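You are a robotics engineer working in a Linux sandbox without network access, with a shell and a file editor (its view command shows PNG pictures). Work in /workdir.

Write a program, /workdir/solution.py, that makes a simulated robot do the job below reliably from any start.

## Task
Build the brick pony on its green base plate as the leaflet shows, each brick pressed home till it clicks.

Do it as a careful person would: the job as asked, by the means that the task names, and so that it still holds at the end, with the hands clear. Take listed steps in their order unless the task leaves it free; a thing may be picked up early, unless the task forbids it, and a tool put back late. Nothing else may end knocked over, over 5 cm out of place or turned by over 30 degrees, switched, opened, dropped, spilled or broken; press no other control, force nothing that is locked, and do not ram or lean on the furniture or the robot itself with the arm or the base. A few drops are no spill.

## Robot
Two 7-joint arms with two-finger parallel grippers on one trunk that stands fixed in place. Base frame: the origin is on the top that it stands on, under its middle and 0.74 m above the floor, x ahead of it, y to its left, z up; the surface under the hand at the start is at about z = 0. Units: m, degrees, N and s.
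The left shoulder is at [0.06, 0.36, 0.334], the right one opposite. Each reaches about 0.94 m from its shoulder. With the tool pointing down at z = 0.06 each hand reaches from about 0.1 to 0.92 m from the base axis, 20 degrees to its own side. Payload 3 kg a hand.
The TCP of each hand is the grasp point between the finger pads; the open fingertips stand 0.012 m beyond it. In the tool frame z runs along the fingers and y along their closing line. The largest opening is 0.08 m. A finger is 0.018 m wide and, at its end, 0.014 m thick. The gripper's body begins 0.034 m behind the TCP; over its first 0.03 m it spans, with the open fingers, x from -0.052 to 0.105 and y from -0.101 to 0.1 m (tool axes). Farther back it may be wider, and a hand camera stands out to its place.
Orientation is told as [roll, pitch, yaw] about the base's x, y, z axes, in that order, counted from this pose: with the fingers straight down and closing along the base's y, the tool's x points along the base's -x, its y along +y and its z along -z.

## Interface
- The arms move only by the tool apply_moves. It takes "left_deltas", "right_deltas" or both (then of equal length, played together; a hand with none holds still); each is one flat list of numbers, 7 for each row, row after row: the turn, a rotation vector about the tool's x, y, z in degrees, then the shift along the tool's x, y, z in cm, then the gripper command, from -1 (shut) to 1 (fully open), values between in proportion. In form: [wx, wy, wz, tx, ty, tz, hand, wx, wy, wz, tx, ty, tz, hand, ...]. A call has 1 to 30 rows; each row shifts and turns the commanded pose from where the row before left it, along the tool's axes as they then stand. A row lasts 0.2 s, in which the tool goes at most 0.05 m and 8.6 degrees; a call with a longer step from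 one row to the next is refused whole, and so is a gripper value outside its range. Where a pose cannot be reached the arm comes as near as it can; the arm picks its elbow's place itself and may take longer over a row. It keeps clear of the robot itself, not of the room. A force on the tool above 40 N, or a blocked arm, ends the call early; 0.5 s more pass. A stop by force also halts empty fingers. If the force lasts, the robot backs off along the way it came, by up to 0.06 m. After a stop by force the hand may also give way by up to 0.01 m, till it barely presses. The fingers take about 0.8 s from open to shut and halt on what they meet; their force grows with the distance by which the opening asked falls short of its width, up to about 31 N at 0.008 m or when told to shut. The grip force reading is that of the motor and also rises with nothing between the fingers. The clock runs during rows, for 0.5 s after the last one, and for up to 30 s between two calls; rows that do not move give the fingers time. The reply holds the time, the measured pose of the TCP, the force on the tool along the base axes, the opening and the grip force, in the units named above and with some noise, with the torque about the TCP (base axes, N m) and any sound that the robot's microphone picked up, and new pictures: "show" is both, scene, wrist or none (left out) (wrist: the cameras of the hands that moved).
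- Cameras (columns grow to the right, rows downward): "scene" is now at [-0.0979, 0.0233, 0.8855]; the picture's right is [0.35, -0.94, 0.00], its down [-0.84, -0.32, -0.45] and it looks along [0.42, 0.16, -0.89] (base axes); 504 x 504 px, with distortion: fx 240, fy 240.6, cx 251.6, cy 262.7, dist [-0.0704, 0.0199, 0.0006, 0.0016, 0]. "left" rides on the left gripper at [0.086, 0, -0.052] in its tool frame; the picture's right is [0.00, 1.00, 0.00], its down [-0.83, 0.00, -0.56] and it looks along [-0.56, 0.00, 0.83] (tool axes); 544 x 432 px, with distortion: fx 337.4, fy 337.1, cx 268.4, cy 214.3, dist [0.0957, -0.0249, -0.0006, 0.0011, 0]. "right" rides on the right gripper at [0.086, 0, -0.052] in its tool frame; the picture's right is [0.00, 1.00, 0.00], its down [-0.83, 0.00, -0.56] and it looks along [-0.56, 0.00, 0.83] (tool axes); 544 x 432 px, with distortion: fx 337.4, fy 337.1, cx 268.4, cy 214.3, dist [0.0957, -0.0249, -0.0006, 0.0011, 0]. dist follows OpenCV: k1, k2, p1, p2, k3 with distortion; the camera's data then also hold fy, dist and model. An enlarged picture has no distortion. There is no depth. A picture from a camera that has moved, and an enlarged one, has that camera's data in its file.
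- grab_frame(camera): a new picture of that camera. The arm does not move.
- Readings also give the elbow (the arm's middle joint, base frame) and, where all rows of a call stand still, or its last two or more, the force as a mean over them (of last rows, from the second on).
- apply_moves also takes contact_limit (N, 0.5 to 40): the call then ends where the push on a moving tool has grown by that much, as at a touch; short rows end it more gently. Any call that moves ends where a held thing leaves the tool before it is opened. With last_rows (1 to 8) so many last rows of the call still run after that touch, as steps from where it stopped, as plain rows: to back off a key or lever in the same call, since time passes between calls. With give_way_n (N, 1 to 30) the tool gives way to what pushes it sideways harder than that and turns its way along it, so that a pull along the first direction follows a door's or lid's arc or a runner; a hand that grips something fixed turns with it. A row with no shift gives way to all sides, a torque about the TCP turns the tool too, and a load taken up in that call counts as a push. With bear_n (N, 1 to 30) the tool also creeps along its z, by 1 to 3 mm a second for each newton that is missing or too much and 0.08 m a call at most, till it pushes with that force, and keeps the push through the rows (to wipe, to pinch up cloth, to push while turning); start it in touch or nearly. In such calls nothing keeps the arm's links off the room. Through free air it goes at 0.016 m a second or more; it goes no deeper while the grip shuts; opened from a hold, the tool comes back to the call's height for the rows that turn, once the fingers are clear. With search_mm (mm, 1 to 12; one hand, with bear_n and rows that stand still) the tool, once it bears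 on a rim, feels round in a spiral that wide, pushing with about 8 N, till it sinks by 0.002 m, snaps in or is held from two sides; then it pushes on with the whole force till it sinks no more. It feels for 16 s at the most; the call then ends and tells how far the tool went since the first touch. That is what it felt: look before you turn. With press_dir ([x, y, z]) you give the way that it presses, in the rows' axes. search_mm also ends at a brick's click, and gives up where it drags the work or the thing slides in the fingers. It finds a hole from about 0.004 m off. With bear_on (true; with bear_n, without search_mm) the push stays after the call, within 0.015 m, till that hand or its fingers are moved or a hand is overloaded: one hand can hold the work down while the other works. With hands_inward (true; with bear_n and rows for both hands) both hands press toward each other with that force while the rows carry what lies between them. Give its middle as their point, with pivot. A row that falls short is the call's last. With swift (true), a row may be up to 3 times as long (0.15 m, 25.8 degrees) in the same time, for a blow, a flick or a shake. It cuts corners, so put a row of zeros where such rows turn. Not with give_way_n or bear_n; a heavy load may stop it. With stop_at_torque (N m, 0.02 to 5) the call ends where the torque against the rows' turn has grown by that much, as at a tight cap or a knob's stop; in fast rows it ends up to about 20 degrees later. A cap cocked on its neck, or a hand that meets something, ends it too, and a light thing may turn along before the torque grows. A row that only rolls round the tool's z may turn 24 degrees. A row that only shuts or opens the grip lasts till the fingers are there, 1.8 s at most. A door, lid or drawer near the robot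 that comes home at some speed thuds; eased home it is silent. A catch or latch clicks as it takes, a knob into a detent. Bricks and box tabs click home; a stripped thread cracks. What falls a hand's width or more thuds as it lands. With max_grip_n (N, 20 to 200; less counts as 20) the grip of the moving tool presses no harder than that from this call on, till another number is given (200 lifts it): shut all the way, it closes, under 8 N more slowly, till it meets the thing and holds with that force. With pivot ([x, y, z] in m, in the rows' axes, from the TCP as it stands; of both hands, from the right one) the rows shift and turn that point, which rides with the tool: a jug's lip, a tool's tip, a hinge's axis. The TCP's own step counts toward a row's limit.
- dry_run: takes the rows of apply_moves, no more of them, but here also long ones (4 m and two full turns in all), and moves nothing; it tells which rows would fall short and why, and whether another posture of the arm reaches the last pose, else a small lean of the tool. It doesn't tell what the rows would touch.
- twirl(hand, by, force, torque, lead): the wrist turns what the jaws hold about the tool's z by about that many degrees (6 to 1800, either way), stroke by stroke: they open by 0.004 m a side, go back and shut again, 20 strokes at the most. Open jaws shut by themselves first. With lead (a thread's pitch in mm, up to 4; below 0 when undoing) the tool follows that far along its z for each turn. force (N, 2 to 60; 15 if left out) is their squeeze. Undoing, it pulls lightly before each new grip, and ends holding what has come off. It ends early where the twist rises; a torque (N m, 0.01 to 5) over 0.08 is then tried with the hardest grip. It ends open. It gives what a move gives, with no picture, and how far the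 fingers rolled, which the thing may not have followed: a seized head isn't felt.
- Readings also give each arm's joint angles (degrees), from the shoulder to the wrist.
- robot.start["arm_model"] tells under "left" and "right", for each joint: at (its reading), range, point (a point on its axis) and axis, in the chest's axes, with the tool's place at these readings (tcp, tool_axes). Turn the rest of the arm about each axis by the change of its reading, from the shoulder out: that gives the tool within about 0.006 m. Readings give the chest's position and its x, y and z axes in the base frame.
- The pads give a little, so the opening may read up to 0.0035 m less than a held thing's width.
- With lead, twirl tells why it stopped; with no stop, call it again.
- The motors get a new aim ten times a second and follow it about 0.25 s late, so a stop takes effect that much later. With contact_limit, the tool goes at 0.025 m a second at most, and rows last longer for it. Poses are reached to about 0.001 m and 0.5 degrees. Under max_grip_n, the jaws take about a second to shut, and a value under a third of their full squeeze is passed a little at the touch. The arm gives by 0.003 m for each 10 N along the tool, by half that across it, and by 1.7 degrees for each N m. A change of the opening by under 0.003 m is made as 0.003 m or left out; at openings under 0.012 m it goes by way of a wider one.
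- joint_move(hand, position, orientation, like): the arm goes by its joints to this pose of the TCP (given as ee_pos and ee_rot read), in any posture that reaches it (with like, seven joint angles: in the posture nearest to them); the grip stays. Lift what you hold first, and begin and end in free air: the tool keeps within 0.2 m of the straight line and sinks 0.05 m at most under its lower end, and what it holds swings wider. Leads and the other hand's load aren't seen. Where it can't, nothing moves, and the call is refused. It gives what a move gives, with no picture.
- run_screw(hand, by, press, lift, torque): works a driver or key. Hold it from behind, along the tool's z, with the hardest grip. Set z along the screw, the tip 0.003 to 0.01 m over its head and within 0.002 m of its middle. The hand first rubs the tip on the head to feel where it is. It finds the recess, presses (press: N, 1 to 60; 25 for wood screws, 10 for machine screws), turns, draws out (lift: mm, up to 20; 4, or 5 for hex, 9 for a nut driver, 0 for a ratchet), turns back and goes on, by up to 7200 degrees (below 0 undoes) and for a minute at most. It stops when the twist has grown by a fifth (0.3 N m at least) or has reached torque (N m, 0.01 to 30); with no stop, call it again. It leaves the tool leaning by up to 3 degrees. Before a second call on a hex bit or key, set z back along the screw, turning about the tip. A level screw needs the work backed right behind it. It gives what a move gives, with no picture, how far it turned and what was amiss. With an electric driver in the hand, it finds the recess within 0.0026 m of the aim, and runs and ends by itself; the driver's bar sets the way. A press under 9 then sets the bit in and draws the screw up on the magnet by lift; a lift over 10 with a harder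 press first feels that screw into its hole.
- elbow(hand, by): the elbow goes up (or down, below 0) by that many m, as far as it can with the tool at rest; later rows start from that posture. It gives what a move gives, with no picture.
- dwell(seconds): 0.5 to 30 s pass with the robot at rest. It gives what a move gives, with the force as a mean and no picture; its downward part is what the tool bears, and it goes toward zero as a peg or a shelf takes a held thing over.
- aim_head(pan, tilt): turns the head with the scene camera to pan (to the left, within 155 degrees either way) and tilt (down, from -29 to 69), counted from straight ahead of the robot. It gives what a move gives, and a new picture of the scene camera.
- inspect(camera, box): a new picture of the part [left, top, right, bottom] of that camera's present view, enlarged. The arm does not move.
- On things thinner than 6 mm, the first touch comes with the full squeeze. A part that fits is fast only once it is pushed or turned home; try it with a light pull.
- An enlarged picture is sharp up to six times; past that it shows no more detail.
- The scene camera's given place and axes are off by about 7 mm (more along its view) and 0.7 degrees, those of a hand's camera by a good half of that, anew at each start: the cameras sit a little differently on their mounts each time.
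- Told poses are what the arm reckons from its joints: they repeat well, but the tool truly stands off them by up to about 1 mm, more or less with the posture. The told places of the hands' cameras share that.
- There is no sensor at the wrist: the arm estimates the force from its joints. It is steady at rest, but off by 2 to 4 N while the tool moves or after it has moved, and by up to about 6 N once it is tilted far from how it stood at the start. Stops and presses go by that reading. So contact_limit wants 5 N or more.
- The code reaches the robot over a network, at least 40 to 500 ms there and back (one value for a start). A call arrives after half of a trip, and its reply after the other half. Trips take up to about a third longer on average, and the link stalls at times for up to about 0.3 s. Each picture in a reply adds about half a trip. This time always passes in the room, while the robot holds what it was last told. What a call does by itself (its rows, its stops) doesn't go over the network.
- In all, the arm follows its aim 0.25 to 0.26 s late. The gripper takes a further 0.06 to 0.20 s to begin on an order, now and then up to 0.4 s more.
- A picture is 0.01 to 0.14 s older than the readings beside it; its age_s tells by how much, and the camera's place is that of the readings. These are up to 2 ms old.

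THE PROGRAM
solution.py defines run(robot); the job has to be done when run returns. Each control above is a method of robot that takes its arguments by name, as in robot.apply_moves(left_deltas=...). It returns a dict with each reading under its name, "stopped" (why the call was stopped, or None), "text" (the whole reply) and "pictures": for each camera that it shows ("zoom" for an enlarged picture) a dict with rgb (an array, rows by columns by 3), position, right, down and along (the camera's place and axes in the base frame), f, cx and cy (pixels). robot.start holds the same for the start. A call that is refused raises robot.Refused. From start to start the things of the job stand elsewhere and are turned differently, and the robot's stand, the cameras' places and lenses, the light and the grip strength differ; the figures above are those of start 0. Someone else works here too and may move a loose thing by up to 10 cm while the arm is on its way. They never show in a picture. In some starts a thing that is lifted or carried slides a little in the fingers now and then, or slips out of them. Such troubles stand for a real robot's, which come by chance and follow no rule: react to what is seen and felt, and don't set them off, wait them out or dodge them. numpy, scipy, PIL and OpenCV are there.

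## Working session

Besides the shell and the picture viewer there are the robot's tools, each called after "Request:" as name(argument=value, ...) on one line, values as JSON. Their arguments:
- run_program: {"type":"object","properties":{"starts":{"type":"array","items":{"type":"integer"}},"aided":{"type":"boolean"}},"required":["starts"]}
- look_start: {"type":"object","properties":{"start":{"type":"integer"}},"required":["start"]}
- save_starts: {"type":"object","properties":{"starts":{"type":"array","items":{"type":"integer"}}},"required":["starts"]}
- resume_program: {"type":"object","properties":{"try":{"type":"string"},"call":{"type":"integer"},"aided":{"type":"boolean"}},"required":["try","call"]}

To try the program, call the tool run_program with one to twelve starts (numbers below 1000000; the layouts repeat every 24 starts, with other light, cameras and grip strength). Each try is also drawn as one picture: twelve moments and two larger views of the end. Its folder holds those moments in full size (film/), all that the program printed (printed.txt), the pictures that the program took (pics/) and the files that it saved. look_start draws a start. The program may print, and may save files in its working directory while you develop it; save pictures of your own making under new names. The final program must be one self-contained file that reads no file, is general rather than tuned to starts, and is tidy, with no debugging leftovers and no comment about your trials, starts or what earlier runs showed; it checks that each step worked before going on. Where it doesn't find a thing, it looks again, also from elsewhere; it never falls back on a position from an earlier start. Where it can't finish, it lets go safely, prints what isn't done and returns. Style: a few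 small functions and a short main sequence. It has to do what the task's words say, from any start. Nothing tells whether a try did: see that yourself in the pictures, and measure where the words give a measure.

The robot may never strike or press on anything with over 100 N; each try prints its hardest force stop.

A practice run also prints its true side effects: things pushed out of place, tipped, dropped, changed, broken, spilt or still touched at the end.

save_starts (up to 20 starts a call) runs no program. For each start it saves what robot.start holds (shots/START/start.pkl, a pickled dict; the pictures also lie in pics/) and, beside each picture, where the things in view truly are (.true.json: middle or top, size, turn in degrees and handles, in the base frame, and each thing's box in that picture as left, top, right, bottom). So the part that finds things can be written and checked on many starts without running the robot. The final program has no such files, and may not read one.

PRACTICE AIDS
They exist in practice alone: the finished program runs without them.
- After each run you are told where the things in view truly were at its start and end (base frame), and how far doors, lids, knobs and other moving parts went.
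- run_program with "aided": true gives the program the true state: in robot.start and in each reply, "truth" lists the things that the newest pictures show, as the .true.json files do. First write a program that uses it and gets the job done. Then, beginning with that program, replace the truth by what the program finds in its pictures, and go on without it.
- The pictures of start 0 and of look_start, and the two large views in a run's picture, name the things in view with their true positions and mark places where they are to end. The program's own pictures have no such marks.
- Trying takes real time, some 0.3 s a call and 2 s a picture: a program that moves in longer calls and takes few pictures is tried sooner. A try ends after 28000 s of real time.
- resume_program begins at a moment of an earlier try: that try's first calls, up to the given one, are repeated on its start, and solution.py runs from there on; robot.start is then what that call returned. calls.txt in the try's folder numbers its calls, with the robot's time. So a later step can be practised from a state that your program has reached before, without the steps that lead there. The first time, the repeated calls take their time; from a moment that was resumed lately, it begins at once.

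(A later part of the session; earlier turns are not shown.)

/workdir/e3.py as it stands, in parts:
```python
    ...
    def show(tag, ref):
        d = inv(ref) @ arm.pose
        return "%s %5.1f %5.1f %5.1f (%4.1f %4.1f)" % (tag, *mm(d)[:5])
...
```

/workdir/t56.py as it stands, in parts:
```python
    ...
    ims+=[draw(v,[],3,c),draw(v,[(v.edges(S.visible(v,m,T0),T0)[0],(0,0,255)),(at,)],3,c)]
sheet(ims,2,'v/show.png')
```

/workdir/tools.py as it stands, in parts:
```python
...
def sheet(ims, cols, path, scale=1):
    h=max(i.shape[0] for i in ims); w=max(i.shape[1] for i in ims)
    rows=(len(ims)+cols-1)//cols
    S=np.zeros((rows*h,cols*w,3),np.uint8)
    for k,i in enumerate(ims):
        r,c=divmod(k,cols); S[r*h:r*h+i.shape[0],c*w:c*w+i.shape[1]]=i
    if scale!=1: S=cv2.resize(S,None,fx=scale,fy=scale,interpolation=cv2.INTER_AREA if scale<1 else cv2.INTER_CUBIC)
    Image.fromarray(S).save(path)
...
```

Request:
run_program(starts=[96,97,98,99,100,101,102,103,104,105,106,107])

```text
start 96: the program ran to its end; ended at 1799 s after 937 calls; force stops 0; side effects: none; picture: runs/040_start96/film.png
truly, at the start (base frame, m): green base plate middle [0.072, 0.21, 0.005], turned 1.0 degrees; orange round brick middle [0.4, 0.135, 0.012], turned -102.0 degrees; red round brick middle [0.465, 0.188, 0.012], turned -171.0 degrees; brown two-by-two brick middle [0.288, 0.391, 0.012], turned -32.0 degrees; white two-by-two brick middle [0.16, -0.012, 0.012], turned 124.0 degrees; white two-by-two brick middle [0.198, -0.201, 0.012], turned 48.0 degrees; white two-by-six brick middle [0.184, 0.078, 0.012], turned 80.0 degrees; white two-by-three brick middle [0.302, 0.279, 0.012], turned 128.0 degrees; blue two-by-two brick middle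 [0.26, 0.081, 0.012], turned -58.0 degrees; white two-by-two brick middle [0.464, 0.345, 0.012], turned -8.0 degrees; pink two-by-two sloped brick middle [0.3, 0.64, 0.012], turned 67.0 degrees; yellow two-by-two building tile middle [0.37, 0.027, 0.003], turned -171.0 degrees; white two-by-two brick middle [0.374, 0.229, 0.012], turned 58.0 degrees; pink two-by-two sloped brick middle [0.424, 0.422, 0.012], turned -2.0 degrees; white one-by-two brick middle [0.373, 0.602, 0.012], turned -2.0 degrees; white two-by-two sloped brick middle [0.107, -0.072, 0.012], turned -44.0 degrees
truly, at the end (base frame, m): green base plate middle [0.264, 0.033, 0.005], turned 1.0 degrees; orange round brick middle [0.329, 0.002, 0.018], turned -89.0 degrees; red round brick middle [0.199, 0.063, 0.018], turned -178.0 degrees; brown two-by-two brick middle [0.296, 0.034, 0.018], turned -89.0 degrees; brown two-by-two brick middle [0.232, 0.032, 0.018], turned -179.0 degrees; white two-by-two brick middle [0.232, 0.032, 0.037], turned 91.0 degrees; white two-by-two brick middle [0.296, 0.034, 0.095], turned 1.0 degrees; white two-by-six brick middle [0.264, 0.033, 0.057], turned -179.0 degrees; white two-by-three brick middle [0.224, 0.032, 0.076], turned -179.0 degrees; blue two-by-two brick middle [0.264, 0.033, 0.076], turned -89.0 degrees; white two-by-two brick middle [0.296, 0.034, 0.076], turned 1.0 degrees; pink two-by-two sloped brick middle [0.2, 0.031, 0.095], turned -179.0 degrees; yellow two-by-two building tile middle [0.264, 0.033, 0.086], turned -179.0 degrees; white two-by-two brick middle [0.296, 0.034, 0.037], turned 1.0 degrees; white two-by-three brick middle [0.304, 0.034, 0.114], turned 1.0 degrees; pink two-by-two sloped brick middle [0.281, 0.033, 0.133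], turned -178.0 degrees

start 97: the program ran to its end; ended at 1544 s after 722 calls; force stops 0; side effects: none; picture: runs/040_start97/film.png
truly, at the start (base frame, m): green base plate middle [0.304, 0.082, 0.005], turned 78.0 degrees; red round brick middle [0.427, -0.011, 0.012], turned -46.0 degrees; brown two-by-two brick middle [0.114, 0.131, 0.012], turned 125.0 degrees; brown two-by-two brick middle [0.367, 0.257, 0.012], turned 109.0 degrees; white two-by-two brick middle [0.226, -0.065, 0.012], turned -22.0 degrees; white two-by-two brick middle [0.392, -0.07, 0.012], turned -147.0 degrees; white two-by-six brick middle [0.188, -0.213, 0.012], turned 134.0 degrees; white two-by-three brick middle [0.176, 0.222, 0.012], turned -5.0 degrees; blue two-by-two brick middle [0.316, -0.091, 0.012], turned 92.0 degrees; white two-by-two brick middle [0.488, 0.474, 0.012], turned -16.0 degrees; pink two-by-two sloped brick middle [0.173, 0.293, 0.012], turned -25.0 degrees; yellow two-by-two building tile middle [0.422, -0.29, 0.003], turned 141.0 degrees; white two-by-two brick middle [0.284, 0.375, 0.012], turned -35.0 degrees; white two-by-three brick middle [0.497, 0.381, 0.012], turned -157.0 degrees; pink two-by-two sloped brick middle [0.404, 0.34, 0.012], turned 65.0 degrees; white one-by-two brick middle [0.236, 0.268, 0.012], turned 167.0 degrees
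truly, at the end (base frame, m): green base plate middle [0.298, 0.081, 0.005], turned 76.0 degrees; orange round brick middle [0.344, 0.135, 0.018], turned -14.0 degrees; red round brick middle [0.252, 0.026, 0.018], turned -104.0 degrees; brown two-by-two brick middle [0.306, 0.112, 0.018], turned 166.0 degrees; brown two-by-two brick middle [0.29, 0.05, 0.018], turned 76.0 degrees; white two-by-two brick middle [0.306, 0.112, 0.037], turned -14.0 degrees; white two-by-two brick middle [0.291, 0.05, 0.037], turned -104.0 degrees; white two-by-six brick middle [0.298, 0.081, 0.057], turned 76.0 degrees; white two-by-three brick middle [0.308, 0.12, 0.114], turned 76.0 degrees; blue two-by-two brick middle [0.298, 0.081, 0.076], turned 76.0 degrees; white two-by-two brick middle [0.306, 0.112, 0.076], turned -104.0 degrees; pink two-by-two sloped brick middle [0.303, 0.096, 0.133], turned -104.0 degrees; yellow two-by-two building tile middle [0.298, 0.081, 0.086], turned -104.0 degrees; white two-by-two brick middle [0.306, 0.112, 0.095], turned -104.0 degrees; white two-by-three brick middle [0.289, 0.042, 0.076], turned -104.0 degrees; pink two-by-two sloped brick middle [0.283, 0.019, 0.095], turned -104.0 degrees

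start 98: the program ran to its end; ended at 1595 s after 856 calls; force stops 0; side effects: none; picture: runs/040_start98/film.png
truly, at the start (base frame, m): green base plate middle [0.398, -0.106, 0.005], turned 16.0 degrees; orange round brick middle [0.474, 0.049, 0.012], turned -33.0 degrees; red round brick middle [0.254, -0.101, 0.012], turned 36.0 degrees; brown two-by-two brick middle [0.393, 0.115, 0.012], turned -36.0 degrees; brown two-by-two brick middle [0.367, 0.176, 0.012], turned -141.0 degrees; white two-by-two brick middle [0.196, -0.255, 0.012], turned 126.0 degrees; white two-by-two brick middle [0.432, -0.228, 0.012], turned -46.0 degrees; white two-by-six brick middle [0.24, -0.173, 0.012], turned -169.0 degrees; white two-by-three brick middle [0.334, 0.315, 0.012], turned 14.0 degrees; blue two-by-two brick middle [0.177, 0.004, 0.012], turned -61.0 degrees; white two-by-two brick middle [0.467, 0.229, 0.012], turned 40.0 degrees; pink two-by-two sloped brick middle [0.203, 0.186, 0.012], turned -48.0 degrees; yellow two-by-two building tile middle [0.415, -0.342, 0.003], turned -144.0 degrees; white two-by-two brick middle [0.06, 0.138, 0.012], turned 53.0 degrees; white two-by-three brick middle [0.295, 0.1, 0.012], turned -23.0 degrees; pink two-by-two sloped brick middle [0.299, 0.221, 0.012], turned 113.0 degrees
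truly, at the end (base frame, m): green base plate middle [0.393, -0.108, 0.005], turned 13.0 degrees; orange round brick middle [0.463, -0.125, 0.018], turned -77.0 degrees; red round brick middle [0.324, -0.091, 0.018], turned 13.0 degrees; brown two-by-two brick middle [0.424, -0.101, 0.018], turned -77.0 degrees; brown two-by-two brick middle [0.362, -0.115, 0.018], turned -77.0 degrees; white two-by-two brick middle [0.424, -0.101, 0.076], turned -77.0 degrees; white two-by-two brick middle [0.362, -0.115, 0.037], turned 13.0 degrees; white two-by-six brick middle [0.393, -0.108, 0.057], turned -167.0 degrees; white two-by-three brick middle [0.432, -0.099, 0.114], turned 13.0 degrees; blue two-by-two brick middle [0.393, -0.108, 0.076], turned -77.0 degrees; white two-by-two brick middle [0.424, -0.101, 0.037], turned 103.0 degrees; pink two-by-two sloped brick middle [0.409, -0.104, 0.133], turned -167.0 degrees; yellow two-by-two building tile middle [0.393, -0.108, 0.087], turned -77.0 degrees; white two-by-two brick middle [0.424, -0.101, 0.095], turned -167.0 degrees; white two-by-three brick middle [0.354, -0.117, 0.076], turned 13.0 degrees; pink two-by-two sloped brick middle [0.331, -0.122, 0.095], turned -167.0 degrees

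start 99: the program ran to its end; ended at 1205 s after 582 calls; force stops 0; side effects: none; picture: runs/040_start99/film.png
truly, at the start (base frame, m): green base plate middle [0.408, -0.104, 0.005], turned -5.0 degrees; orange round brick middle [0.391, 0.379, 0.012], turned 69.0 degrees; red round brick middle [0.136, 0.048, 0.012], turned 61.0 degrees; brown two-by-two brick middle [0.347, 0.488, 0.012], turned -114.0 degrees; brown two-by-two brick middle [0.372, 0.059, 0.012], turned 12.0 degrees; white two-by-two brick middle [0.014, -0.151, 0.012], turned -3.0 degrees; white two-by-two brick middle [0.128, -0.147, 0.012], turned 71.0 degrees; white two-by-six brick middle [0.228, 0.061, 0.012], turned 169.0 degrees; white two-by-three brick middle [0.105, 0.187, 0.012], turned -11.0 degrees; blue two-by-two brick middle [0.275, -0.021, 0.012], turned 101.0 degrees; white two-by-two brick middle [0.464, 0.206, 0.012], turned 132.0 degrees; yellow two-by-two building tile middle [0.267, -0.075, 0.003], turned 64.0 degrees; white two-by-two brick middle [0.219, 0.338, 0.012], turned 13.0 degrees; white two-by-three brick middle [0.323, 0.433, 0.012], turned 0.0 degrees; pink two-by-two sloped brick middle [0.475, 0.36, 0.012], turned -17.0 degrees; white one-by-two brick middle [0.379, 0.233, 0.012], turned 78.0 degrees
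truly, at the end (base frame, m): green base plate middle [0.41, -0.105, 0.005], turned -3.0 degrees; orange round brick middle [0.347, -0.069, 0.018], turned -3.0 degrees; red round brick middle [0.472, -0.14, 0.018], turned -93.0 degrees; brown two-by-two brick middle [0.378, -0.103, 0.018], turned 177.0 degrees; brown two-by-two brick middle [0.442, -0.106, 0.018], turned -3.0 degrees; white two-by-two brick middle [0.34, 0.021, 0.012], turned -57.0 degrees; white two-by-two brick middle [0.378, -0.103, 0.037], turned -93.0 degrees; white two-by-six brick middle [0.41, -0.105, 0.057], turned 177.0 degrees; white two-by-three brick middle [0.105, 0.187, 0.012], turned -11.0 degrees; white two-by-two brick middle [0.442, -0.106, 0.037], turned 87.0 degrees; yellow two-by-two building tile middle [0.41, -0.105, 0.086], turned 87.0 degrees; white two-by-two brick middle [0.378, -0.103, 0.076], turned 87.0 degrees; white two-by-three brick middle [0.45, -0.107, 0.076], turned 177.0 degrees; pink two-by-two sloped brick middle [0.474, -0.108, 0.095], turned -3.0 degrees; white one-by-two brick middle [0.379, 0.233, 0.012], turned 78.0 degrees; white two-by-two sloped brick middle [0.335, -0.212, 0.012], turned -97.0 degrees
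Not done: the last 8 pieces, because the white piece is not where it was

start 100: the program ran to its end; ended at 2888 s after 1305 calls; force stops 0; side effects: none; picture: runs/040_start100/film.png
truly, at the start (base frame, m): green base plate middle [0.297, -0.187, 0.005], turned -78.0 degrees; orange round brick middle [0.45, 0.111, 0.012], turned -92.0 degrees; red round brick middle [0.241, -0.06, 0.012], turned 167.0 degrees; brown two-by-two brick middle [0.181, 0.086, 0.012], turned 165.0 degrees; brown two-by-two brick middle [0.241, 0.307, 0.012], turned 29.0 degrees; white two-by-two brick middle [0.307, -0.449, 0.012], turned 81.0 degrees; white two-by-two brick middle [0.175, -0.361, 0.012], turned 124.0 degrees; white two-by-three brick middle [0.304, -0.04, 0.012], turned -142.0 degrees; blue two-by-two brick middle [0.282, -0.546, 0.012], turned -161.0 degrees; white two-by-two brick middle [0.361, 0.313, 0.012], turned -112.0 degrees; pink two-by-two sloped brick middle [0.308, -0.322, 0.012], turned -6.0 degrees; yellow two-by-two building tile middle [0.438, -0.158, 0.003], turned -172.0 degrees; white two-by-two brick middle [0.455, -0.036, 0.012], turned -59.0 degrees; white two-by-three brick middle [0.355, 0.048, 0.012], turned -171.0 degrees; pink two-by-two sloped brick middle [0.07, -0.131, 0.012], turned 112.0 degrees; white one-by-two brick middle [0.387, 0.128, 0.012], turned 25.0 degrees
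truly, at the end (base frame, m): green base plate middle [0.298, -0.187, 0.005], turned -76.0 degrees; orange round brick middle [0.313, -0.117, 0.018], turned -76.0 degrees; red round brick middle [0.282, -0.257, 0.018], turned -166.0 degrees; brown two-by-two brick middle [0.305, -0.218, 0.018], turned -166.0 degrees; brown two-by-two brick middle [0.29, -0.156, 0.018], turned 104.0 degrees; white two-by-two brick middle [0.29, -0.156, 0.076], turned 104.0 degrees; white two-by-two brick middle [0.29, -0.156, 0.095], turned -166.0 degrees; white two-by-six brick middle [0.298, -0.187, 0.057], turned 104.0 degrees; white two-by-three brick middle [0.288, -0.148, 0.114], turned -76.0 degrees; blue two-by-two brick middle [0.298, -0.187, 0.076], turned -76.0 degrees; white two-by-two brick middle [0.29, -0.156, 0.037], turned -166.0 degrees; pink two-by-two sloped brick middle [0.313, -0.249, 0.095], turned -76.0 degrees; yellow two-by-two building tile middle [0.298, -0.187, 0.087], turned 104.0 degrees; white two-by-two brick middle [0.305, -0.218, 0.037], turned -166.0 degrees; white two-by-three brick middle [0.307, -0.226, 0.076], turned 104.0 degrees; pink two-by-two sloped brick middle [0.294, -0.171, 0.133], turned -76.0 degrees
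Not done: the last 1 pieces, because the fingers missed the white piece

start 101: the program ran to its end; ended at 1215 s after 682 calls; force stops 0; side effects: none; picture: runs/040_start101/film.png
truly, at the start (base frame, m): green base plate middle [0.255, -0.028, 0.005], turned -63.0 degrees; orange round brick middle [0.476, 0.098, 0.012], turned -18.0 degrees; red round brick middle [0.366, 0.474, 0.012], turned -21.0 degrees; brown two-by-two brick middle [0.232, 0.178, 0.012], turned 45.0 degrees; brown two-by-two brick middle [0.441, 0.269, 0.012], turned 78.0 degrees; white two-by-two brick middle [0.405, -0.277, 0.012], turned 114.0 degrees; white two-by-two brick middle [0.308, -0.25, 0.012], turned 22.0 degrees; white two-by-six brick middle [0.251, -0.356, 0.012], turned 92.0 degrees; white two-by-three brick middle [0.369, 0.039, 0.012], turned 82.0 degrees; blue two-by-two brick middle [0.424, -0.207, 0.012], turned -58.0 degrees; white two-by-two brick middle [0.456, 0.004, 0.012], turned 174.0 degrees; pink two-by-two sloped brick middle [0.222, -0.264, 0.012], turned 22.0 degrees; yellow two-by-two building tile middle [0.337, -0.47, 0.003], turned 147.0 degrees; white two-by-two brick middle [0.496, 0.378, 0.012], turned -72.0 degrees; pink two-by-two sloped brick middle [0.085, -0.025, 0.012], turned -83.0 degrees; white one-by-two brick middle [0.403, 0.131, 0.012], turned -138.0 degrees
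truly, at the end (base frame, m): green base plate middle [0.252, -0.035, 0.005], turned -63.0 degrees; orange round brick middle [0.251, 0.036, 0.018], turned -63.0 degrees; red round brick middle [0.253, -0.107, 0.018], turned -153.0 degrees; brown two-by-two brick middle [0.237, -0.007, 0.018], turned 27.0 degrees; brown two-by-two brick middle [0.266, -0.064, 0.018], turned 27.0 degrees; white two-by-two brick middle [0.267, -0.064, 0.037], turned -153.0 degrees; white two-by-two brick middle [0.237, -0.007, 0.095], turned 27.0 degrees; white two-by-six brick middle [0.252, -0.035, 0.057], turned 117.0 degrees; white two-by-three brick middle [0.27, -0.071, 0.076], turned 117.0 degrees; blue two-by-two brick middle [0.252, -0.035, 0.076], turned -63.0 degrees; white two-by-two brick middle [0.237, -0.007, 0.037], turned -63.0 degrees; pink two-by-two sloped brick middle [0.281, -0.092, 0.095], turned -63.0 degrees; yellow two-by-two building tile middle [0.252, -0.035, 0.086], turned -153.0 degrees; white two-by-two brick middle [0.237, -0.007, 0.076], turned -153.0 degrees; white two-by-three brick middle [0.234, 0.0, 0.114], turned -63.0 degrees; pink two-by-two sloped brick middle [0.245, -0.021, 0.133], turned -63.0 degrees

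start 102: the program ran to its end; ended at 1678 s after 887 calls; force stops 0; side effects: none; picture: runs/040_start102/film.png
truly, at the start (base frame, m): green base plate middle [0.306, 0.141, 0.005], turned -92.0 degrees; orange round brick middle [0.235, 0.329, 0.012], turned -8.0 degrees; brown two-by-two brick middle [0.432, 0.059, 0.012], turned 96.0 degrees; white two-by-two brick middle [0.198, -0.285, 0.012], turned 116.0 degrees; white two-by-two brick middle [0.31, -0.266, 0.012], turned -163.0 degrees; white two-by-six brick middle [0.399, -0.185, 0.012], turned 23.0 degrees; white two-by-three brick middle [0.326, 0.415, 0.012], turned 34.0 degrees; blue two-by-two brick middle [0.263, -0.194, 0.012], turned -10.0 degrees; white two-by-two brick middle [0.214, 0.383, 0.012], turned -88.0 degrees; pink two-by-two sloped brick middle [0.283, -0.013, 0.012], turned 71.0 degrees; yellow two-by-two building tile middle [0.33, -0.101, 0.003], turned 82.0 degrees; white two-by-two brick middle [0.079, 0.14, 0.012], turned -115.0 degrees; white two-by-three brick middle [0.409, 0.144, 0.012], turned 77.0 degrees; pink two-by-two sloped brick middle [0.192, 0.153, 0.012], turned -130.0 degrees; white one-by-two brick middle [0.424, 0.4, 0.012], turned 79.0 degrees; white two-by-two sloped brick middle [0.161, -0.188, 0.012], turned -37.0 degrees
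truly, at the end (base frame, m): green base plate middle [0.301, 0.136, 0.005], turned -91.0 degrees; red round brick middle [0.268, 0.073, 0.018], turned 89.0 degrees; brown two-by-two brick middle [0.302, 0.168, 0.018], turned 179.0 degrees; brown two-by-two brick middle [0.301, 0.104, 0.018], turned -1.0 degrees; white two-by-two brick middle [0.302, 0.168, 0.076], turned 179.0 degrees; white two-by-two brick middle [0.301, 0.104, 0.037], turned 179.0 degrees; white two-by-six brick middle [0.301, 0.136, 0.057], turned 89.0 degrees; white two-by-three brick middle [0.302, 0.176, 0.114], turned -91.0 degrees; blue two-by-two brick middle [0.301, 0.136, 0.076], turned -1.0 degrees; white two-by-two brick middle [0.302, 0.168, 0.095], turned 179.0 degrees; pink two-by-two sloped brick middle [0.3, 0.072, 0.095], turned -91.0 degrees; yellow two-by-two building tile middle [0.301, 0.136, 0.087], turned 89.0 degrees; white two-by-two brick middle [0.302, 0.168, 0.037], turned 179.0 degrees; white two-by-three brick middle [0.3, 0.096, 0.076], turned 89.0 degrees; pink two-by-two sloped brick middle [0.301, 0.153, 0.133], turned -91.0 degrees; white one-by-two brick middle [0.302, 0.177, 0.133], turned 179.0 degrees
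Perhaps not done: a joint was pressed again but was not heard to click

start 103: the program ran to its end; ended at 1803 s after 810 calls; force stops 0; side effects: none; picture: runs/040_start103/film.png
truly, at the start (base frame, m): green base plate middle [0.331, -0.252, 0.005], turned -97.0 degrees; orange round brick middle [0.436, 0.125, 0.012], turned -107.0 degrees; red round brick middle [0.094, -0.008, 0.012], turned -12.0 degrees; brown two-by-two brick middle [0.151, 0.154, 0.012], turned 57.0 degrees; brown two-by-two brick middle [0.321, 0.184, 0.012], turned -8.0 degrees; white two-by-two brick middle [0.043, -0.218, 0.012], turned 162.0 degrees; white two-by-six brick middle [0.197, -0.275, 0.012], turned 179.0 degrees; white two-by-three brick middle [0.218, 0.305, 0.012], turned 136.0 degrees; white two-by-two brick middle [0.384, 0.081, 0.012], turned -175.0 degrees; pink two-by-two sloped brick middle [0.15, -0.091, 0.012], turned -6.0 degrees; yellow two-by-two building tile middle [0.189, -0.21, 0.003], turned 106.0 degrees; white two-by-two brick middle [0.374, 0.019, 0.012], turned 123.0 degrees; white two-by-three brick middle [0.216, -0.132, 0.012], turned -1.0 degrees; pink two-by-two sloped brick middle [0.419, -0.104, 0.012], turned -22.0 degrees; white one-by-two brick middle [0.282, 0.082, 0.012], turned 78.0 degrees; white two-by-two sloped brick middle [0.391, -0.385, 0.012], turned 127.0 degrees
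truly, at the end (base frame, m): green base plate middle [0.386, -0.118, 0.005], turned -97.0 degrees; orange round brick middle [0.425, -0.058, 0.018], turned -97.0 degrees; red round brick middle [0.346, -0.178, 0.018], turned -97.0 degrees; brown two-by-two brick middle [0.39, -0.086, 0.018], turned 83.0 degrees; brown two-by-two brick middle [0.382, -0.15, 0.018], turned -97.0 degrees; white two-by-two brick middle [0.39, -0.086, 0.095], turned 173.0 degrees; white two-by-two brick middle [0.39, -0.086, 0.076], turned 173.0 degrees; white two-by-six brick middle [0.386, -0.118, 0.057], turned -97.0 degrees; white two-by-three brick middle [0.391, -0.078, 0.114], turned -97.0 degrees; blue two-by-two brick middle [0.386, -0.118, 0.076], turned -7.0 degrees; white two-by-two brick middle [0.39, -0.086, 0.037], turned 173.0 degrees; pink two-by-two sloped brick middle [0.388, -0.102, 0.133], turned -97.0 degrees; yellow two-by-two building tile middle [0.386, -0.118, 0.086], turned 83.0 degrees; white two-by-two brick middle [0.382, -0.15, 0.037], turned 83.0 degrees; white two-by-three brick middle [0.381, -0.158, 0.076], turned 83.0 degrees; pink two-by-two sloped brick middle [0.378, -0.182, 0.095], turned -97.0 degrees

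start 104: the program ran to its end; ended at 1407 s after 779 calls; force stops 0; side effects: none; picture: runs/040_start104/film.png
truly, at the start (base frame, m): green base plate middle [0.377, 0.176, 0.005], turned -6.0 degrees; orange round brick middle [0.22, 0.359, 0.012], turned -14.0 degrees; red round brick middle [0.458, 0.319, 0.012], turned 100.0 degrees; brown two-by-two brick middle [0.232, 0.289, 0.012], turned -81.0 degrees; brown two-by-two brick middle [0.332, 0.503, 0.012], turned 162.0 degrees; white two-by-two brick middle [0.239, 0.122, 0.012], turned -50.0 degrees; white two-by-two brick middle [0.431, 0.043, 0.012], turned -26.0 degrees; white two-by-six brick middle [0.273, -0.092, 0.012], turned -110.0 degrees; white two-by-three brick middle [0.284, 0.595, 0.012], turned -48.0 degrees; blue two-by-two brick middle [0.112, -0.237, 0.012], turned -7.0 degrees; white two-by-two brick middle [0.174, 0.26, 0.012], turned -124.0 degrees; pink two-by-two sloped brick middle [0.389, 0.45, 0.012], turned -85.0 degrees; yellow two-by-two building tile middle [0.154, 0.097, 0.003], turned -39.0 degrees; white two-by-three brick middle [0.351, 0.075, 0.012], turned 179.0 degrees; pink two-by-two sloped brick middle [0.32, 0.315, 0.012], turned 36.0 degrees; white one-by-two brick middle [0.317, 0.262, 0.012], turned -172.0 degrees
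truly, at the end (base frame, m): green base plate middle [0.378, 0.181, 0.005], turned -6.0 degrees; orange round brick middle [0.318, 0.219, 0.018], turned -6.0 degrees; red round brick middle [0.439, 0.142, 0.018], turned 84.0 degrees; brown two-by-two brick middle [0.347, 0.184, 0.018], turned -6.0 degrees; brown two-by-two brick middle [0.41, 0.177, 0.018], turned 84.0 degrees; white two-by-two brick middle [0.347, 0.184, 0.037], turned -96.0 degrees; white two-by-two brick middle [0.41, 0.177, 0.037], turned -6.0 degrees; white two-by-six brick middle [0.378, 0.181, 0.057], turned 174.0 degrees; white two-by-three brick middle [0.418, 0.176, 0.076], turned 174.0 degrees; white two-by-two brick middle [0.347, 0.184, 0.095], turned 174.0 degrees; pink two-by-two sloped brick middle [0.442, 0.174, 0.095], turned -6.0 degrees; yellow two-by-two building tile middle [0.378, 0.181, 0.087], turned -6.0 degrees; white two-by-two brick middle [0.347, 0.184, 0.076], turned -6.0 degrees; white two-by-three brick middle [0.339, 0.185, 0.114], turned 174.0 degrees; pink two-by-two sloped brick middle [0.363, 0.182, 0.133], turned -6.0 degrees; white two-by-two sloped brick middle [0.315, 0.187, 0.133], turned 174.0 degrees

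start 105: the program ran to its end; ended at 1356 s after 721 calls; force stops 0; side effects: none; picture: runs/040_start105/film.png
truly, at the start (base frame, m): green base plate middle [0.303, -0.113, 0.005], turned -180.0 degrees; orange round brick middle [0.437, -0.08, 0.012], turned 155.0 degrees; red round brick middle [0.461, 0.188, 0.012], turned -93.0 degrees; brown two-by-two brick middle [0.191, 0.07, 0.012], turned -124.0 degrees; brown two-by-two brick middle [0.262, 0.108, 0.012], turned -150.0 degrees; white two-by-two brick middle [0.08, -0.107, 0.012], turned 59.0 degrees; white two-by-two brick middle [0.294, -0.257, 0.012], turned -123.0 degrees; white two-by-six brick middle [0.353, -0.478, 0.012], turned -1.0 degrees; white two-by-three brick middle [0.108, -0.039, 0.012], turned 16.0 degrees; blue two-by-two brick middle [0.438, -0.243, 0.012], turned 152.0 degrees; white two-by-two brick middle [0.479, -0.143, 0.012], turned 24.0 degrees; pink two-by-two sloped brick middle [0.218, 0.224, 0.012], turned -153.0 degrees; yellow two-by-two building tile middle [0.226, -0.231, 0.003], turned 37.0 degrees; white two-by-two brick middle [0.395, 0.178, 0.012], turned -110.0 degrees; white two-by-three brick middle [0.331, 0.036, 0.012], turned 72.0 degrees; pink two-by-two sloped brick middle [0.131, 0.16, 0.012], turned 143.0 degrees
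truly, at the end (base frame, m): green base plate middle [0.3, -0.115, 0.005], turned 179.0 degrees; orange round brick middle [0.363, -0.148, 0.018], turned 179.0 degrees; red round brick middle [0.236, -0.083, 0.018], turned -91.0 degrees; brown two-by-two brick middle [0.268, -0.115, 0.018], turned 179.0 degrees; white two-by-two brick middle [0.332, -0.116, 0.095], turned -91.0 degrees; white two-by-two brick middle [0.332, -0.116, 0.076], turned -91.0 degrees; white two-by-six brick middle [0.3, -0.115, 0.057], turned -1.0 degrees; white two-by-three brick middle [0.34, -0.116, 0.114], turned 179.0 degrees; blue two-by-two brick middle [0.3, -0.115, 0.076], turned 179.0 degrees; white two-by-two brick middle [0.268, -0.115, 0.037], turned -1.0 degrees; pink two-by-two sloped brick middle [0.316, -0.115, 0.133], turned 180.0 degrees; yellow two-by-two building tile middle [0.3, -0.115, 0.087], turned 179.0 degrees; white two-by-three brick middle [0.26, -0.115, 0.076], turned -1.0 degrees; pink two-by-two sloped brick middle [0.236, -0.114, 0.095], turned 179.0 degrees; white two-by-two sloped brick middle [0.364, -0.116, 0.133], turned -1.0 degrees; pink two-by-two building plate middle [0.332, -0.115, 0.146], turned 89.0 degrees
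Perhaps not done: a joint was pressed again but was not heard to click

start 106: the program ran to its end; ended at 1473 s after 751 calls; force stops 0; side effects: none; picture: runs/040_start106/film.png
truly, at the start (base frame, m): green base plate middle [0.396, -0.26, 0.005], turned 55.0 degrees; orange round brick middle [0.251, 0.272, 0.012], turned -93.0 degrees; red round brick middle [0.273, -0.043, 0.012], turned -13.0 degrees; brown two-by-two brick middle [0.387, 0.004, 0.012], turned 23.0 degrees; brown two-by-two brick middle [0.44, 0.242, 0.012], turned 51.0 degrees; white two-by-two brick middle [0.135, 0.057, 0.012], turned 78.0 degrees; white two-by-six brick middle [0.232, 0.017, 0.012], turned 170.0 degrees; white two-by-three brick middle [0.326, 0.213, 0.012], turned 26.0 degrees; blue two-by-two brick middle [0.311, -0.12, 0.012], turned -24.0 degrees; white two-by-two brick middle [0.392, 0.407, 0.012], turned 142.0 degrees; pink two-by-two sloped brick middle [0.319, 0.088, 0.012], turned 175.0 degrees; yellow two-by-two building tile middle [0.2, 0.125, 0.003], turned 21.0 degrees; white two-by-two brick middle [0.195, 0.191, 0.012], turned -36.0 degrees; white two-by-three brick middle [0.322, 0.337, 0.012], turned -78.0 degrees; pink two-by-two sloped brick middle [0.48, 0.143, 0.012], turned 51.0 degrees; white one-by-two brick middle [0.252, 0.388, 0.012], turned 111.0 degrees
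truly, at the end (base frame, m): green base plate middle [0.412, -0.152, 0.005], turned 55.0 degrees; orange round brick middle [0.475, -0.118, 0.018], turned -35.0 degrees; red round brick middle [0.349, -0.186, 0.018], turned -35.0 degrees; brown two-by-two brick middle [0.394, -0.178, 0.018], turned 55.0 degrees; brown two-by-two brick middle [0.43, -0.126, 0.018], turned 55.0 degrees; white two-by-two brick middle [0.431, -0.126, 0.076], turned 55.0 degrees; white two-by-two brick middle [0.431, -0.126, 0.095], turned -35.0 degrees; white two-by-six brick middle [0.412, -0.152, 0.057], turned -125.0 degrees; white two-by-three brick middle [0.389, -0.185, 0.076], turned 55.0 degrees; blue two-by-two brick middle [0.412, -0.152, 0.076], turned 55.0 degrees; white two-by-two brick middle [0.43, -0.126, 0.037], turned 55.0 degrees; pink two-by-two sloped brick middle [0.422, -0.139, 0.133], turned -125.0 degrees; yellow two-by-two building tile middle [0.412, -0.152, 0.087], turned -35.0 degrees; white two-by-two brick middle [0.394, -0.178, 0.037], turned -125.0 degrees; white two-by-three brick middle [0.435, -0.119, 0.114], turned -125.0 degrees; pink two-by-two sloped brick middle [0.376, -0.205, 0.095], turned -124.0 degrees

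start 107: the program ran to its end; ended at 1324 s after 666 calls; force stops 0; side effects: none; picture: runs/040_start107/film.png
truly, at the start (base frame, m): green base plate middle [0.188, 0.164, 0.005], turned 22.0 degrees; orange round brick middle [0.271, -0.103, 0.012], turned 169.0 degrees; red round brick middle [0.492, 0.255, 0.012], turned 77.0 degrees; brown two-by-two brick middle [0.344, 0.183, 0.012], turned 90.0 degrees; brown two-by-two brick middle [0.356, 0.092, 0.012], turned -172.0 degrees; white two-by-two brick middle [0.207, -0.448, 0.012], turned -92.0 degrees; white two-by-two brick middle [0.218, -0.184, 0.012], turned 116.0 degrees; white two-by-six brick middle [0.422, -0.409, 0.012], turned -11.0 degrees; white two-by-three brick middle [0.412, 0.019, 0.012], turned 59.0 degrees; blue two-by-two brick middle [0.347, -0.285, 0.012], turned -122.0 degrees; white two-by-two brick middle [0.329, 0.359, 0.012], turned -57.0 degrees; pink two-by-two sloped brick middle [0.248, 0.45, 0.012], turned -38.0 degrees; yellow two-by-two building tile middle [0.22, -0.258, 0.003], turned 53.0 degrees; white two-by-two brick middle [0.214, 0.351, 0.012], turned 134.0 degrees; white two-by-three brick middle [0.11, -0.04, 0.012], turned 84.0 degrees; pink two-by-two sloped brick middle [0.476, 0.48, 0.012], turned -155.0 degrees
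truly, at the end (base frame, m): green base plate middle [0.262, 0.026, 0.005], turned 21.0 degrees; orange round brick middle [0.333, 0.018, 0.018], turned -159.0 degrees; red round brick middle [0.19, 0.034, 0.018], turned 111.0 degrees; brown two-by-two brick middle [0.292, 0.037, 0.018], turned 111.0 degrees; brown two-by-two brick middle [0.232, 0.015, 0.018], turned -159.0 degrees; white two-by-two brick middle [0.292, 0.037, 0.076], turned -69.0 degrees; white two-by-two brick middle [0.232, 0.015, 0.037], turned 110.0 degrees; white two-by-six brick middle [0.262, 0.026, 0.057], turned 21.0 degrees; white two-by-three brick middle [0.224, 0.012, 0.076], turned 21.0 degrees; blue two-by-two brick middle [0.262, 0.026, 0.076], turned -69.0 degrees; white two-by-two brick middle [0.292, 0.037, 0.037], turned -69.0 degrees; pink two-by-two sloped brick middle [0.277, 0.032, 0.133], turned -160.0 degrees; yellow two-by-two building tile middle [0.262, 0.026, 0.086], turned 111.0 degrees; white two-by-two brick middle [0.292, 0.037, 0.095], turned -160.0 degrees; white two-by-three brick middle [0.299, 0.04, 0.114], turned 21.0 degrees; pink two-by-two sloped brick middle [0.202, 0.003, 0.095], turned -160.0 degrees
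```

```bash
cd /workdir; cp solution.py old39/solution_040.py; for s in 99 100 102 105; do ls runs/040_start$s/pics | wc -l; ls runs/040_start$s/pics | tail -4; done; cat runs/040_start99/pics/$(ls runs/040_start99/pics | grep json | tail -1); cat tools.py
```

```text
210
627_zoom.json
627_zoom.png
631_left.json
631_left.png
502
967_right.json
967_right.png
969_right.json
969_right.png
252
922_right.json
922_right.png
941_right.json
941_right.png
222
758_right.json
758_right.png
773_right.json
773_right.png
{"position": [0.3338, 0.1059, 0.1207], "right": [0.9969, 0.0788, 0.0011], "down": [0.0644, -0.8227, 0.5649], "along": [0.0454, -0.563, -0.8252], "f": 337.4, "cx": 268.4, "cy": 214.3, "fy": 337.1, "dist": [0.0957, -0.0249, -0.0006, 0.0011, 0], "model": "radial", "age_s": 0.088}import pickle, json, numpy as np, cv2
from PIL import Image
def load(s): return pickle.load(open(f'/workdir/shots/{s}/start.pkl','rb'))
def truth(s,c='scene'): return json.load(open(f'/workdir/shots/{s}/pics/000_{c}.true.json'))['things']
def sheet(ims, cols, path, scale=1):
    h=max(i.shape[0] for i in ims); w=max(i.shape[1] for i in ims)
    rows=(len(ims)+cols-1)//cols
    S=np.zeros((rows*h,cols*w,3),np.uint8)
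    for k,i in enumerate(ims):
        r,c=divmod(k,cols); S[r*h:r*h+i.shape[0],c*w:c*w+i.shape[1]]=i
    if scale!=1: S=cv2.resize(S,None,fx=scale,fy=scale,interpolation=cv2.INTER_AREA if scale<1 else cv2.INTER_CUBIC)
    Image.fromarray(S).save(path)
import glob
def mosaic(files, F, W, H):
    S=np.zeros((H,W,3),np.uint8)
    for f in files:
        im=np.array(Image.open(f).convert('RGB')); j=json.load(open(f[:-4]+'.json'))
        k=F/j['f']
        M=np.array([[k,0,W/2-k*j['cx']],[0,k,H/2-k*j['cy']]])
        w=cv2.warpAffine(im,M,(W,H),flags=cv2.INTER_CUBIC); m=cv2.warpAffine(np.ones(im.shape[:2],np.float32),M,(W,H))>0.99
        S[m]=w[m]
    return S
```

View /workdir/runs/040_start99/film.png

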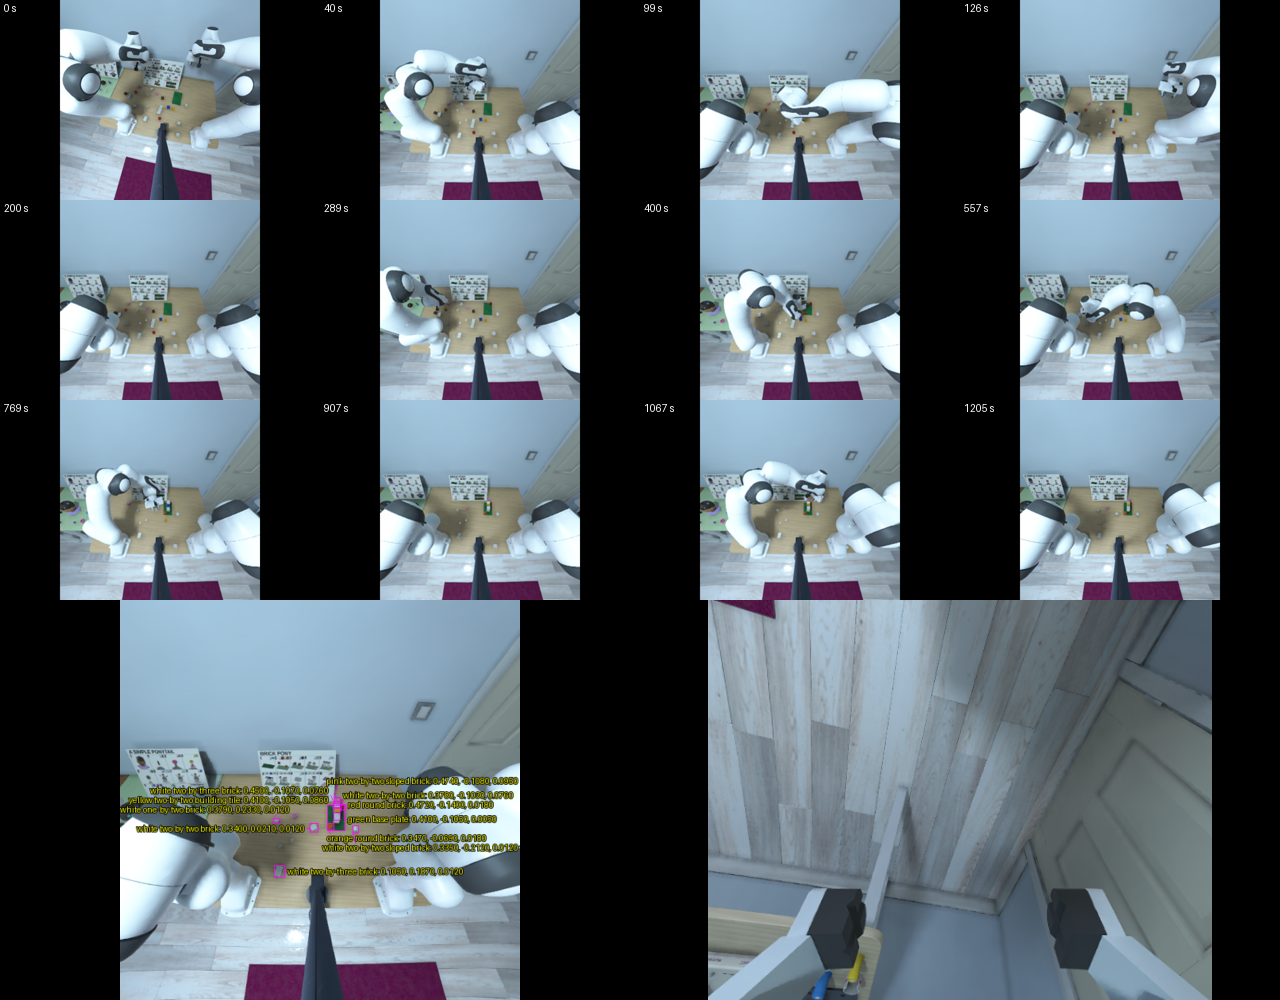

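```bash
cd /workdir && cat > sp.py <<'EOF'
"""python sp.py RUN [scale] n... : sheet of pics by number"""
import sys,glob,numpy as np,cv2
from PIL import Image
from tools import sheet
d=sys.argv[1]; a=sys.argv[2:]; sc=1
if '.' in a[0]: sc=float(a.pop(0))
ims=[]
for n in a:
    f=glob.glob(f'runs/{d}/pics/{int(n):03d}_*.png')[0]; im=np.array(Image.open(f).convert('RGB'))
    if im.shape[1]!=544: im=cv2.resize(im,(432,432))
    cv2.putText(im,f.split('/')[-1][:-4],(5,30),0,1,(255,255,0),2); ims.append(im)
sheet(ims,min(int(2.6/sc),len(ims)),'v/show.png',sc)
EOF
ls runs/040_start99/pics | grep png | sort -n | tail -42 | tr '\n' ' '; python sp.py 040_start99 0.6 $(ls runs/040_start99/pics | grep png | grep -v zoom | sort -n | tail -8 | cut -d_ -f1)
```

```text
381_left.png 391_left.png 393_left.png 402_zoom.png 405_left.png 412_left.png 415_left.png 424_zoom.png 428_left.png 439_zoom.png 442_left.png 449_left.png 451_left.png 462_zoom.png 466_left.png 473_left.png 475_left.png 485_zoom.png 489_left.png 496_left.png 498_left.png 508_zoom.png 523_right.png 524_zoom.png 531_right.png 541_right.png 542_zoom.png 551_left.png 561_left.png 562_zoom.png 572_left.png 573_zoom.png 586_left.png 587_zoom.png 599_left.png 600_zoom.png 605_left.png 612_left.png 613_zoom.png 617_left.png 627_zoom.png 631_left.png 
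```

View /workdir/v/show.png

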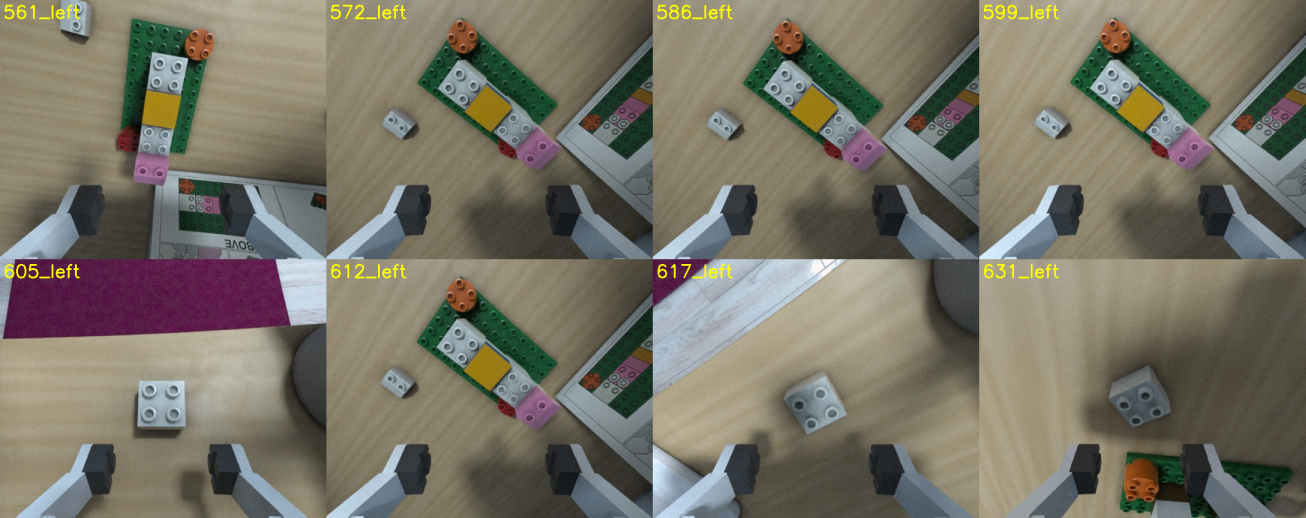

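```bash
cd /workdir && awk '{print $1":"$2":"substr($4,1,3)}' runs/040_start99/calls.txt | tail -130 | tr '\n' ' '; echo; grep -l "\[ *1[34]\.[0-9]* *-15[01]" runs/0[23]*/printed.txt; python sp.py 040_start99 0.6 523 531 541 551; for n in 523 531 541 551 605 617; do cut -c1-150 runs/040_start99/pics/${n}_*.json; echo; done
```

```text
453:875.6:app 454:876.9:app 455:878.2:app 456:879.5:app 457:880.7:app 458:881.8:app 459:883.3:app 460:884.5:app 461:884.7:ins 462:889.5:dry 463:897.0:app 464:901.4:app 465:902.9:elb 466:907.3:dry 467:914.0:app 468:920.1:app 469:921.4:app 470:922.5:app 471:923.4:app 472:924.1:dry 473:930.8:app 474:933.4:app 475:933.6:gra 476:938.1:ins 477:946.5:app 478:950.3:dry 479:957.0:app 480:962.7:app 481:964.3:elb 482:964.4:gra 483:964.9:dry 484:966.1:app 485:967.2:app 486:968.7:app 487:971.2:dry 488:978.7:app 489:986.1:app 490:987.0:app 491:989.4:elb 492:989.6:gra 493:995.8:ins 494:998.0:dry 495:1004.7:app 496:1006.1:app 497:1006.4:dry 498:1013.4:app 499:1019.2:app 500:1020.3:elb 501:1020.5:gra 502:1021.1:dry 503:1022.3:app 504:1023.4:app 505:1024.9:app 506:1025.4:dry 507:1026.0:dry 508:1026.4:dry 509:1026.7:dry 510:1031.5:app 511:1031.7:gra 512:1037.8:ins 513:1044.1:dry 514:1046.8:app 515:1047.0:dry 516:1047.2:dry 517:1048.5:app 518:1049.6:app 519:1050.9:app 520:1051.2:dry 521:1056.0:app 522:1056.2:gra 523:1062.0:ins 524:1067.4:dry 525:1070.1:app 526:1070.5:dry 527:1073.6:app 528:1074.0:dry 529:1077.1:app 530:1078.4:app 531:1079.5:app 532:1080.8:app 533:1081.0:dry 534:1084.9:app 535:1085.0:gra 536:1091.2:ins 537:1096.7:dry 538:1098.8:app 539:1099.2:dry 540:1101.2:app 541:1101.5:dry 542:1103.5:app 543:1104.8:app 544:1105.9:app 545:1107.2:app 546:1107.4:dry 547:1111.3:app 548:1111.5:gra 549:1117.1:ins 550:1122.9:dry 551:1129.0:app 552:1130.0:elb 553:1130.2:gra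 554:1130.8:dry 555:1132.1:app 556:1133.2:app 557:1134.7:app 558:1134.9:dry 559:1139.9:app 560:1140.0:gra 561:1146.4:ins 562:1156.2:dry 563:1163.7:app 564:1165.1:elb 565:1165.3:gra 566:1165.9:dry 567:1169.0:app 568:1170.7:app 569:1172.2:app 570:1174.0:dry 571:1178.7:app 572:1182.3:app 573:1183.4:app 574:1184.9:app 575:1185.0:ins 576:1188.9:dry 577:1192.2:app 578:1192.4:gra 579:1192.8:dry 580:1200.3:app 581:1203.7:app 582:1204.9:elb 
runs/034_start51/printed.txt
{"position": [0.3736, -0.1317, 0.2668], "right": [-0.5856, 0.8106, -0.0062], "down": [0.7646, 0.5549, 0.3278], "along": [0.2691, 0.1872, -0.9447], "f"

{"position": [-0.0117, -0.1567, 0.1505], "right": [0.2095, -0.9778, -0.003], "down": [-0.9354, -0.1996, -0.2919], "along": [0.2848, 0.0639, -0.9564], 

{"position": [0.3729, -0.1336, 0.2655], "right": [-0.5858, 0.8105, -0.0027], "down": [0.765, 0.554, 0.3283], "along": [0.2676, 0.1903, -0.9445], "f": 

{"position": [-0.0141, -0.1493, 0.1503], "right": [0.0525, 0.9986, -0.0028], "down": [0.9926, -0.0519, 0.1096], "along": [0.1094, -0.0085, -0.994], "f

{"position": [0.0382, -0.1524, 0.147], "right": [0.0504, 0.9987, -0.003], "down": [0.9579, -0.0491, -0.283], "along": [-0.2828, 0.0114, -0.9592], "f":

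{"position": [-0.0349, -0.1217, 0.1385], "right": [0.5407, 0.8412, 0.0019], "down": [0.7947, -0.5117, 0.3264], "along": [0.2756, -0.175, -0.9452], "f"
```

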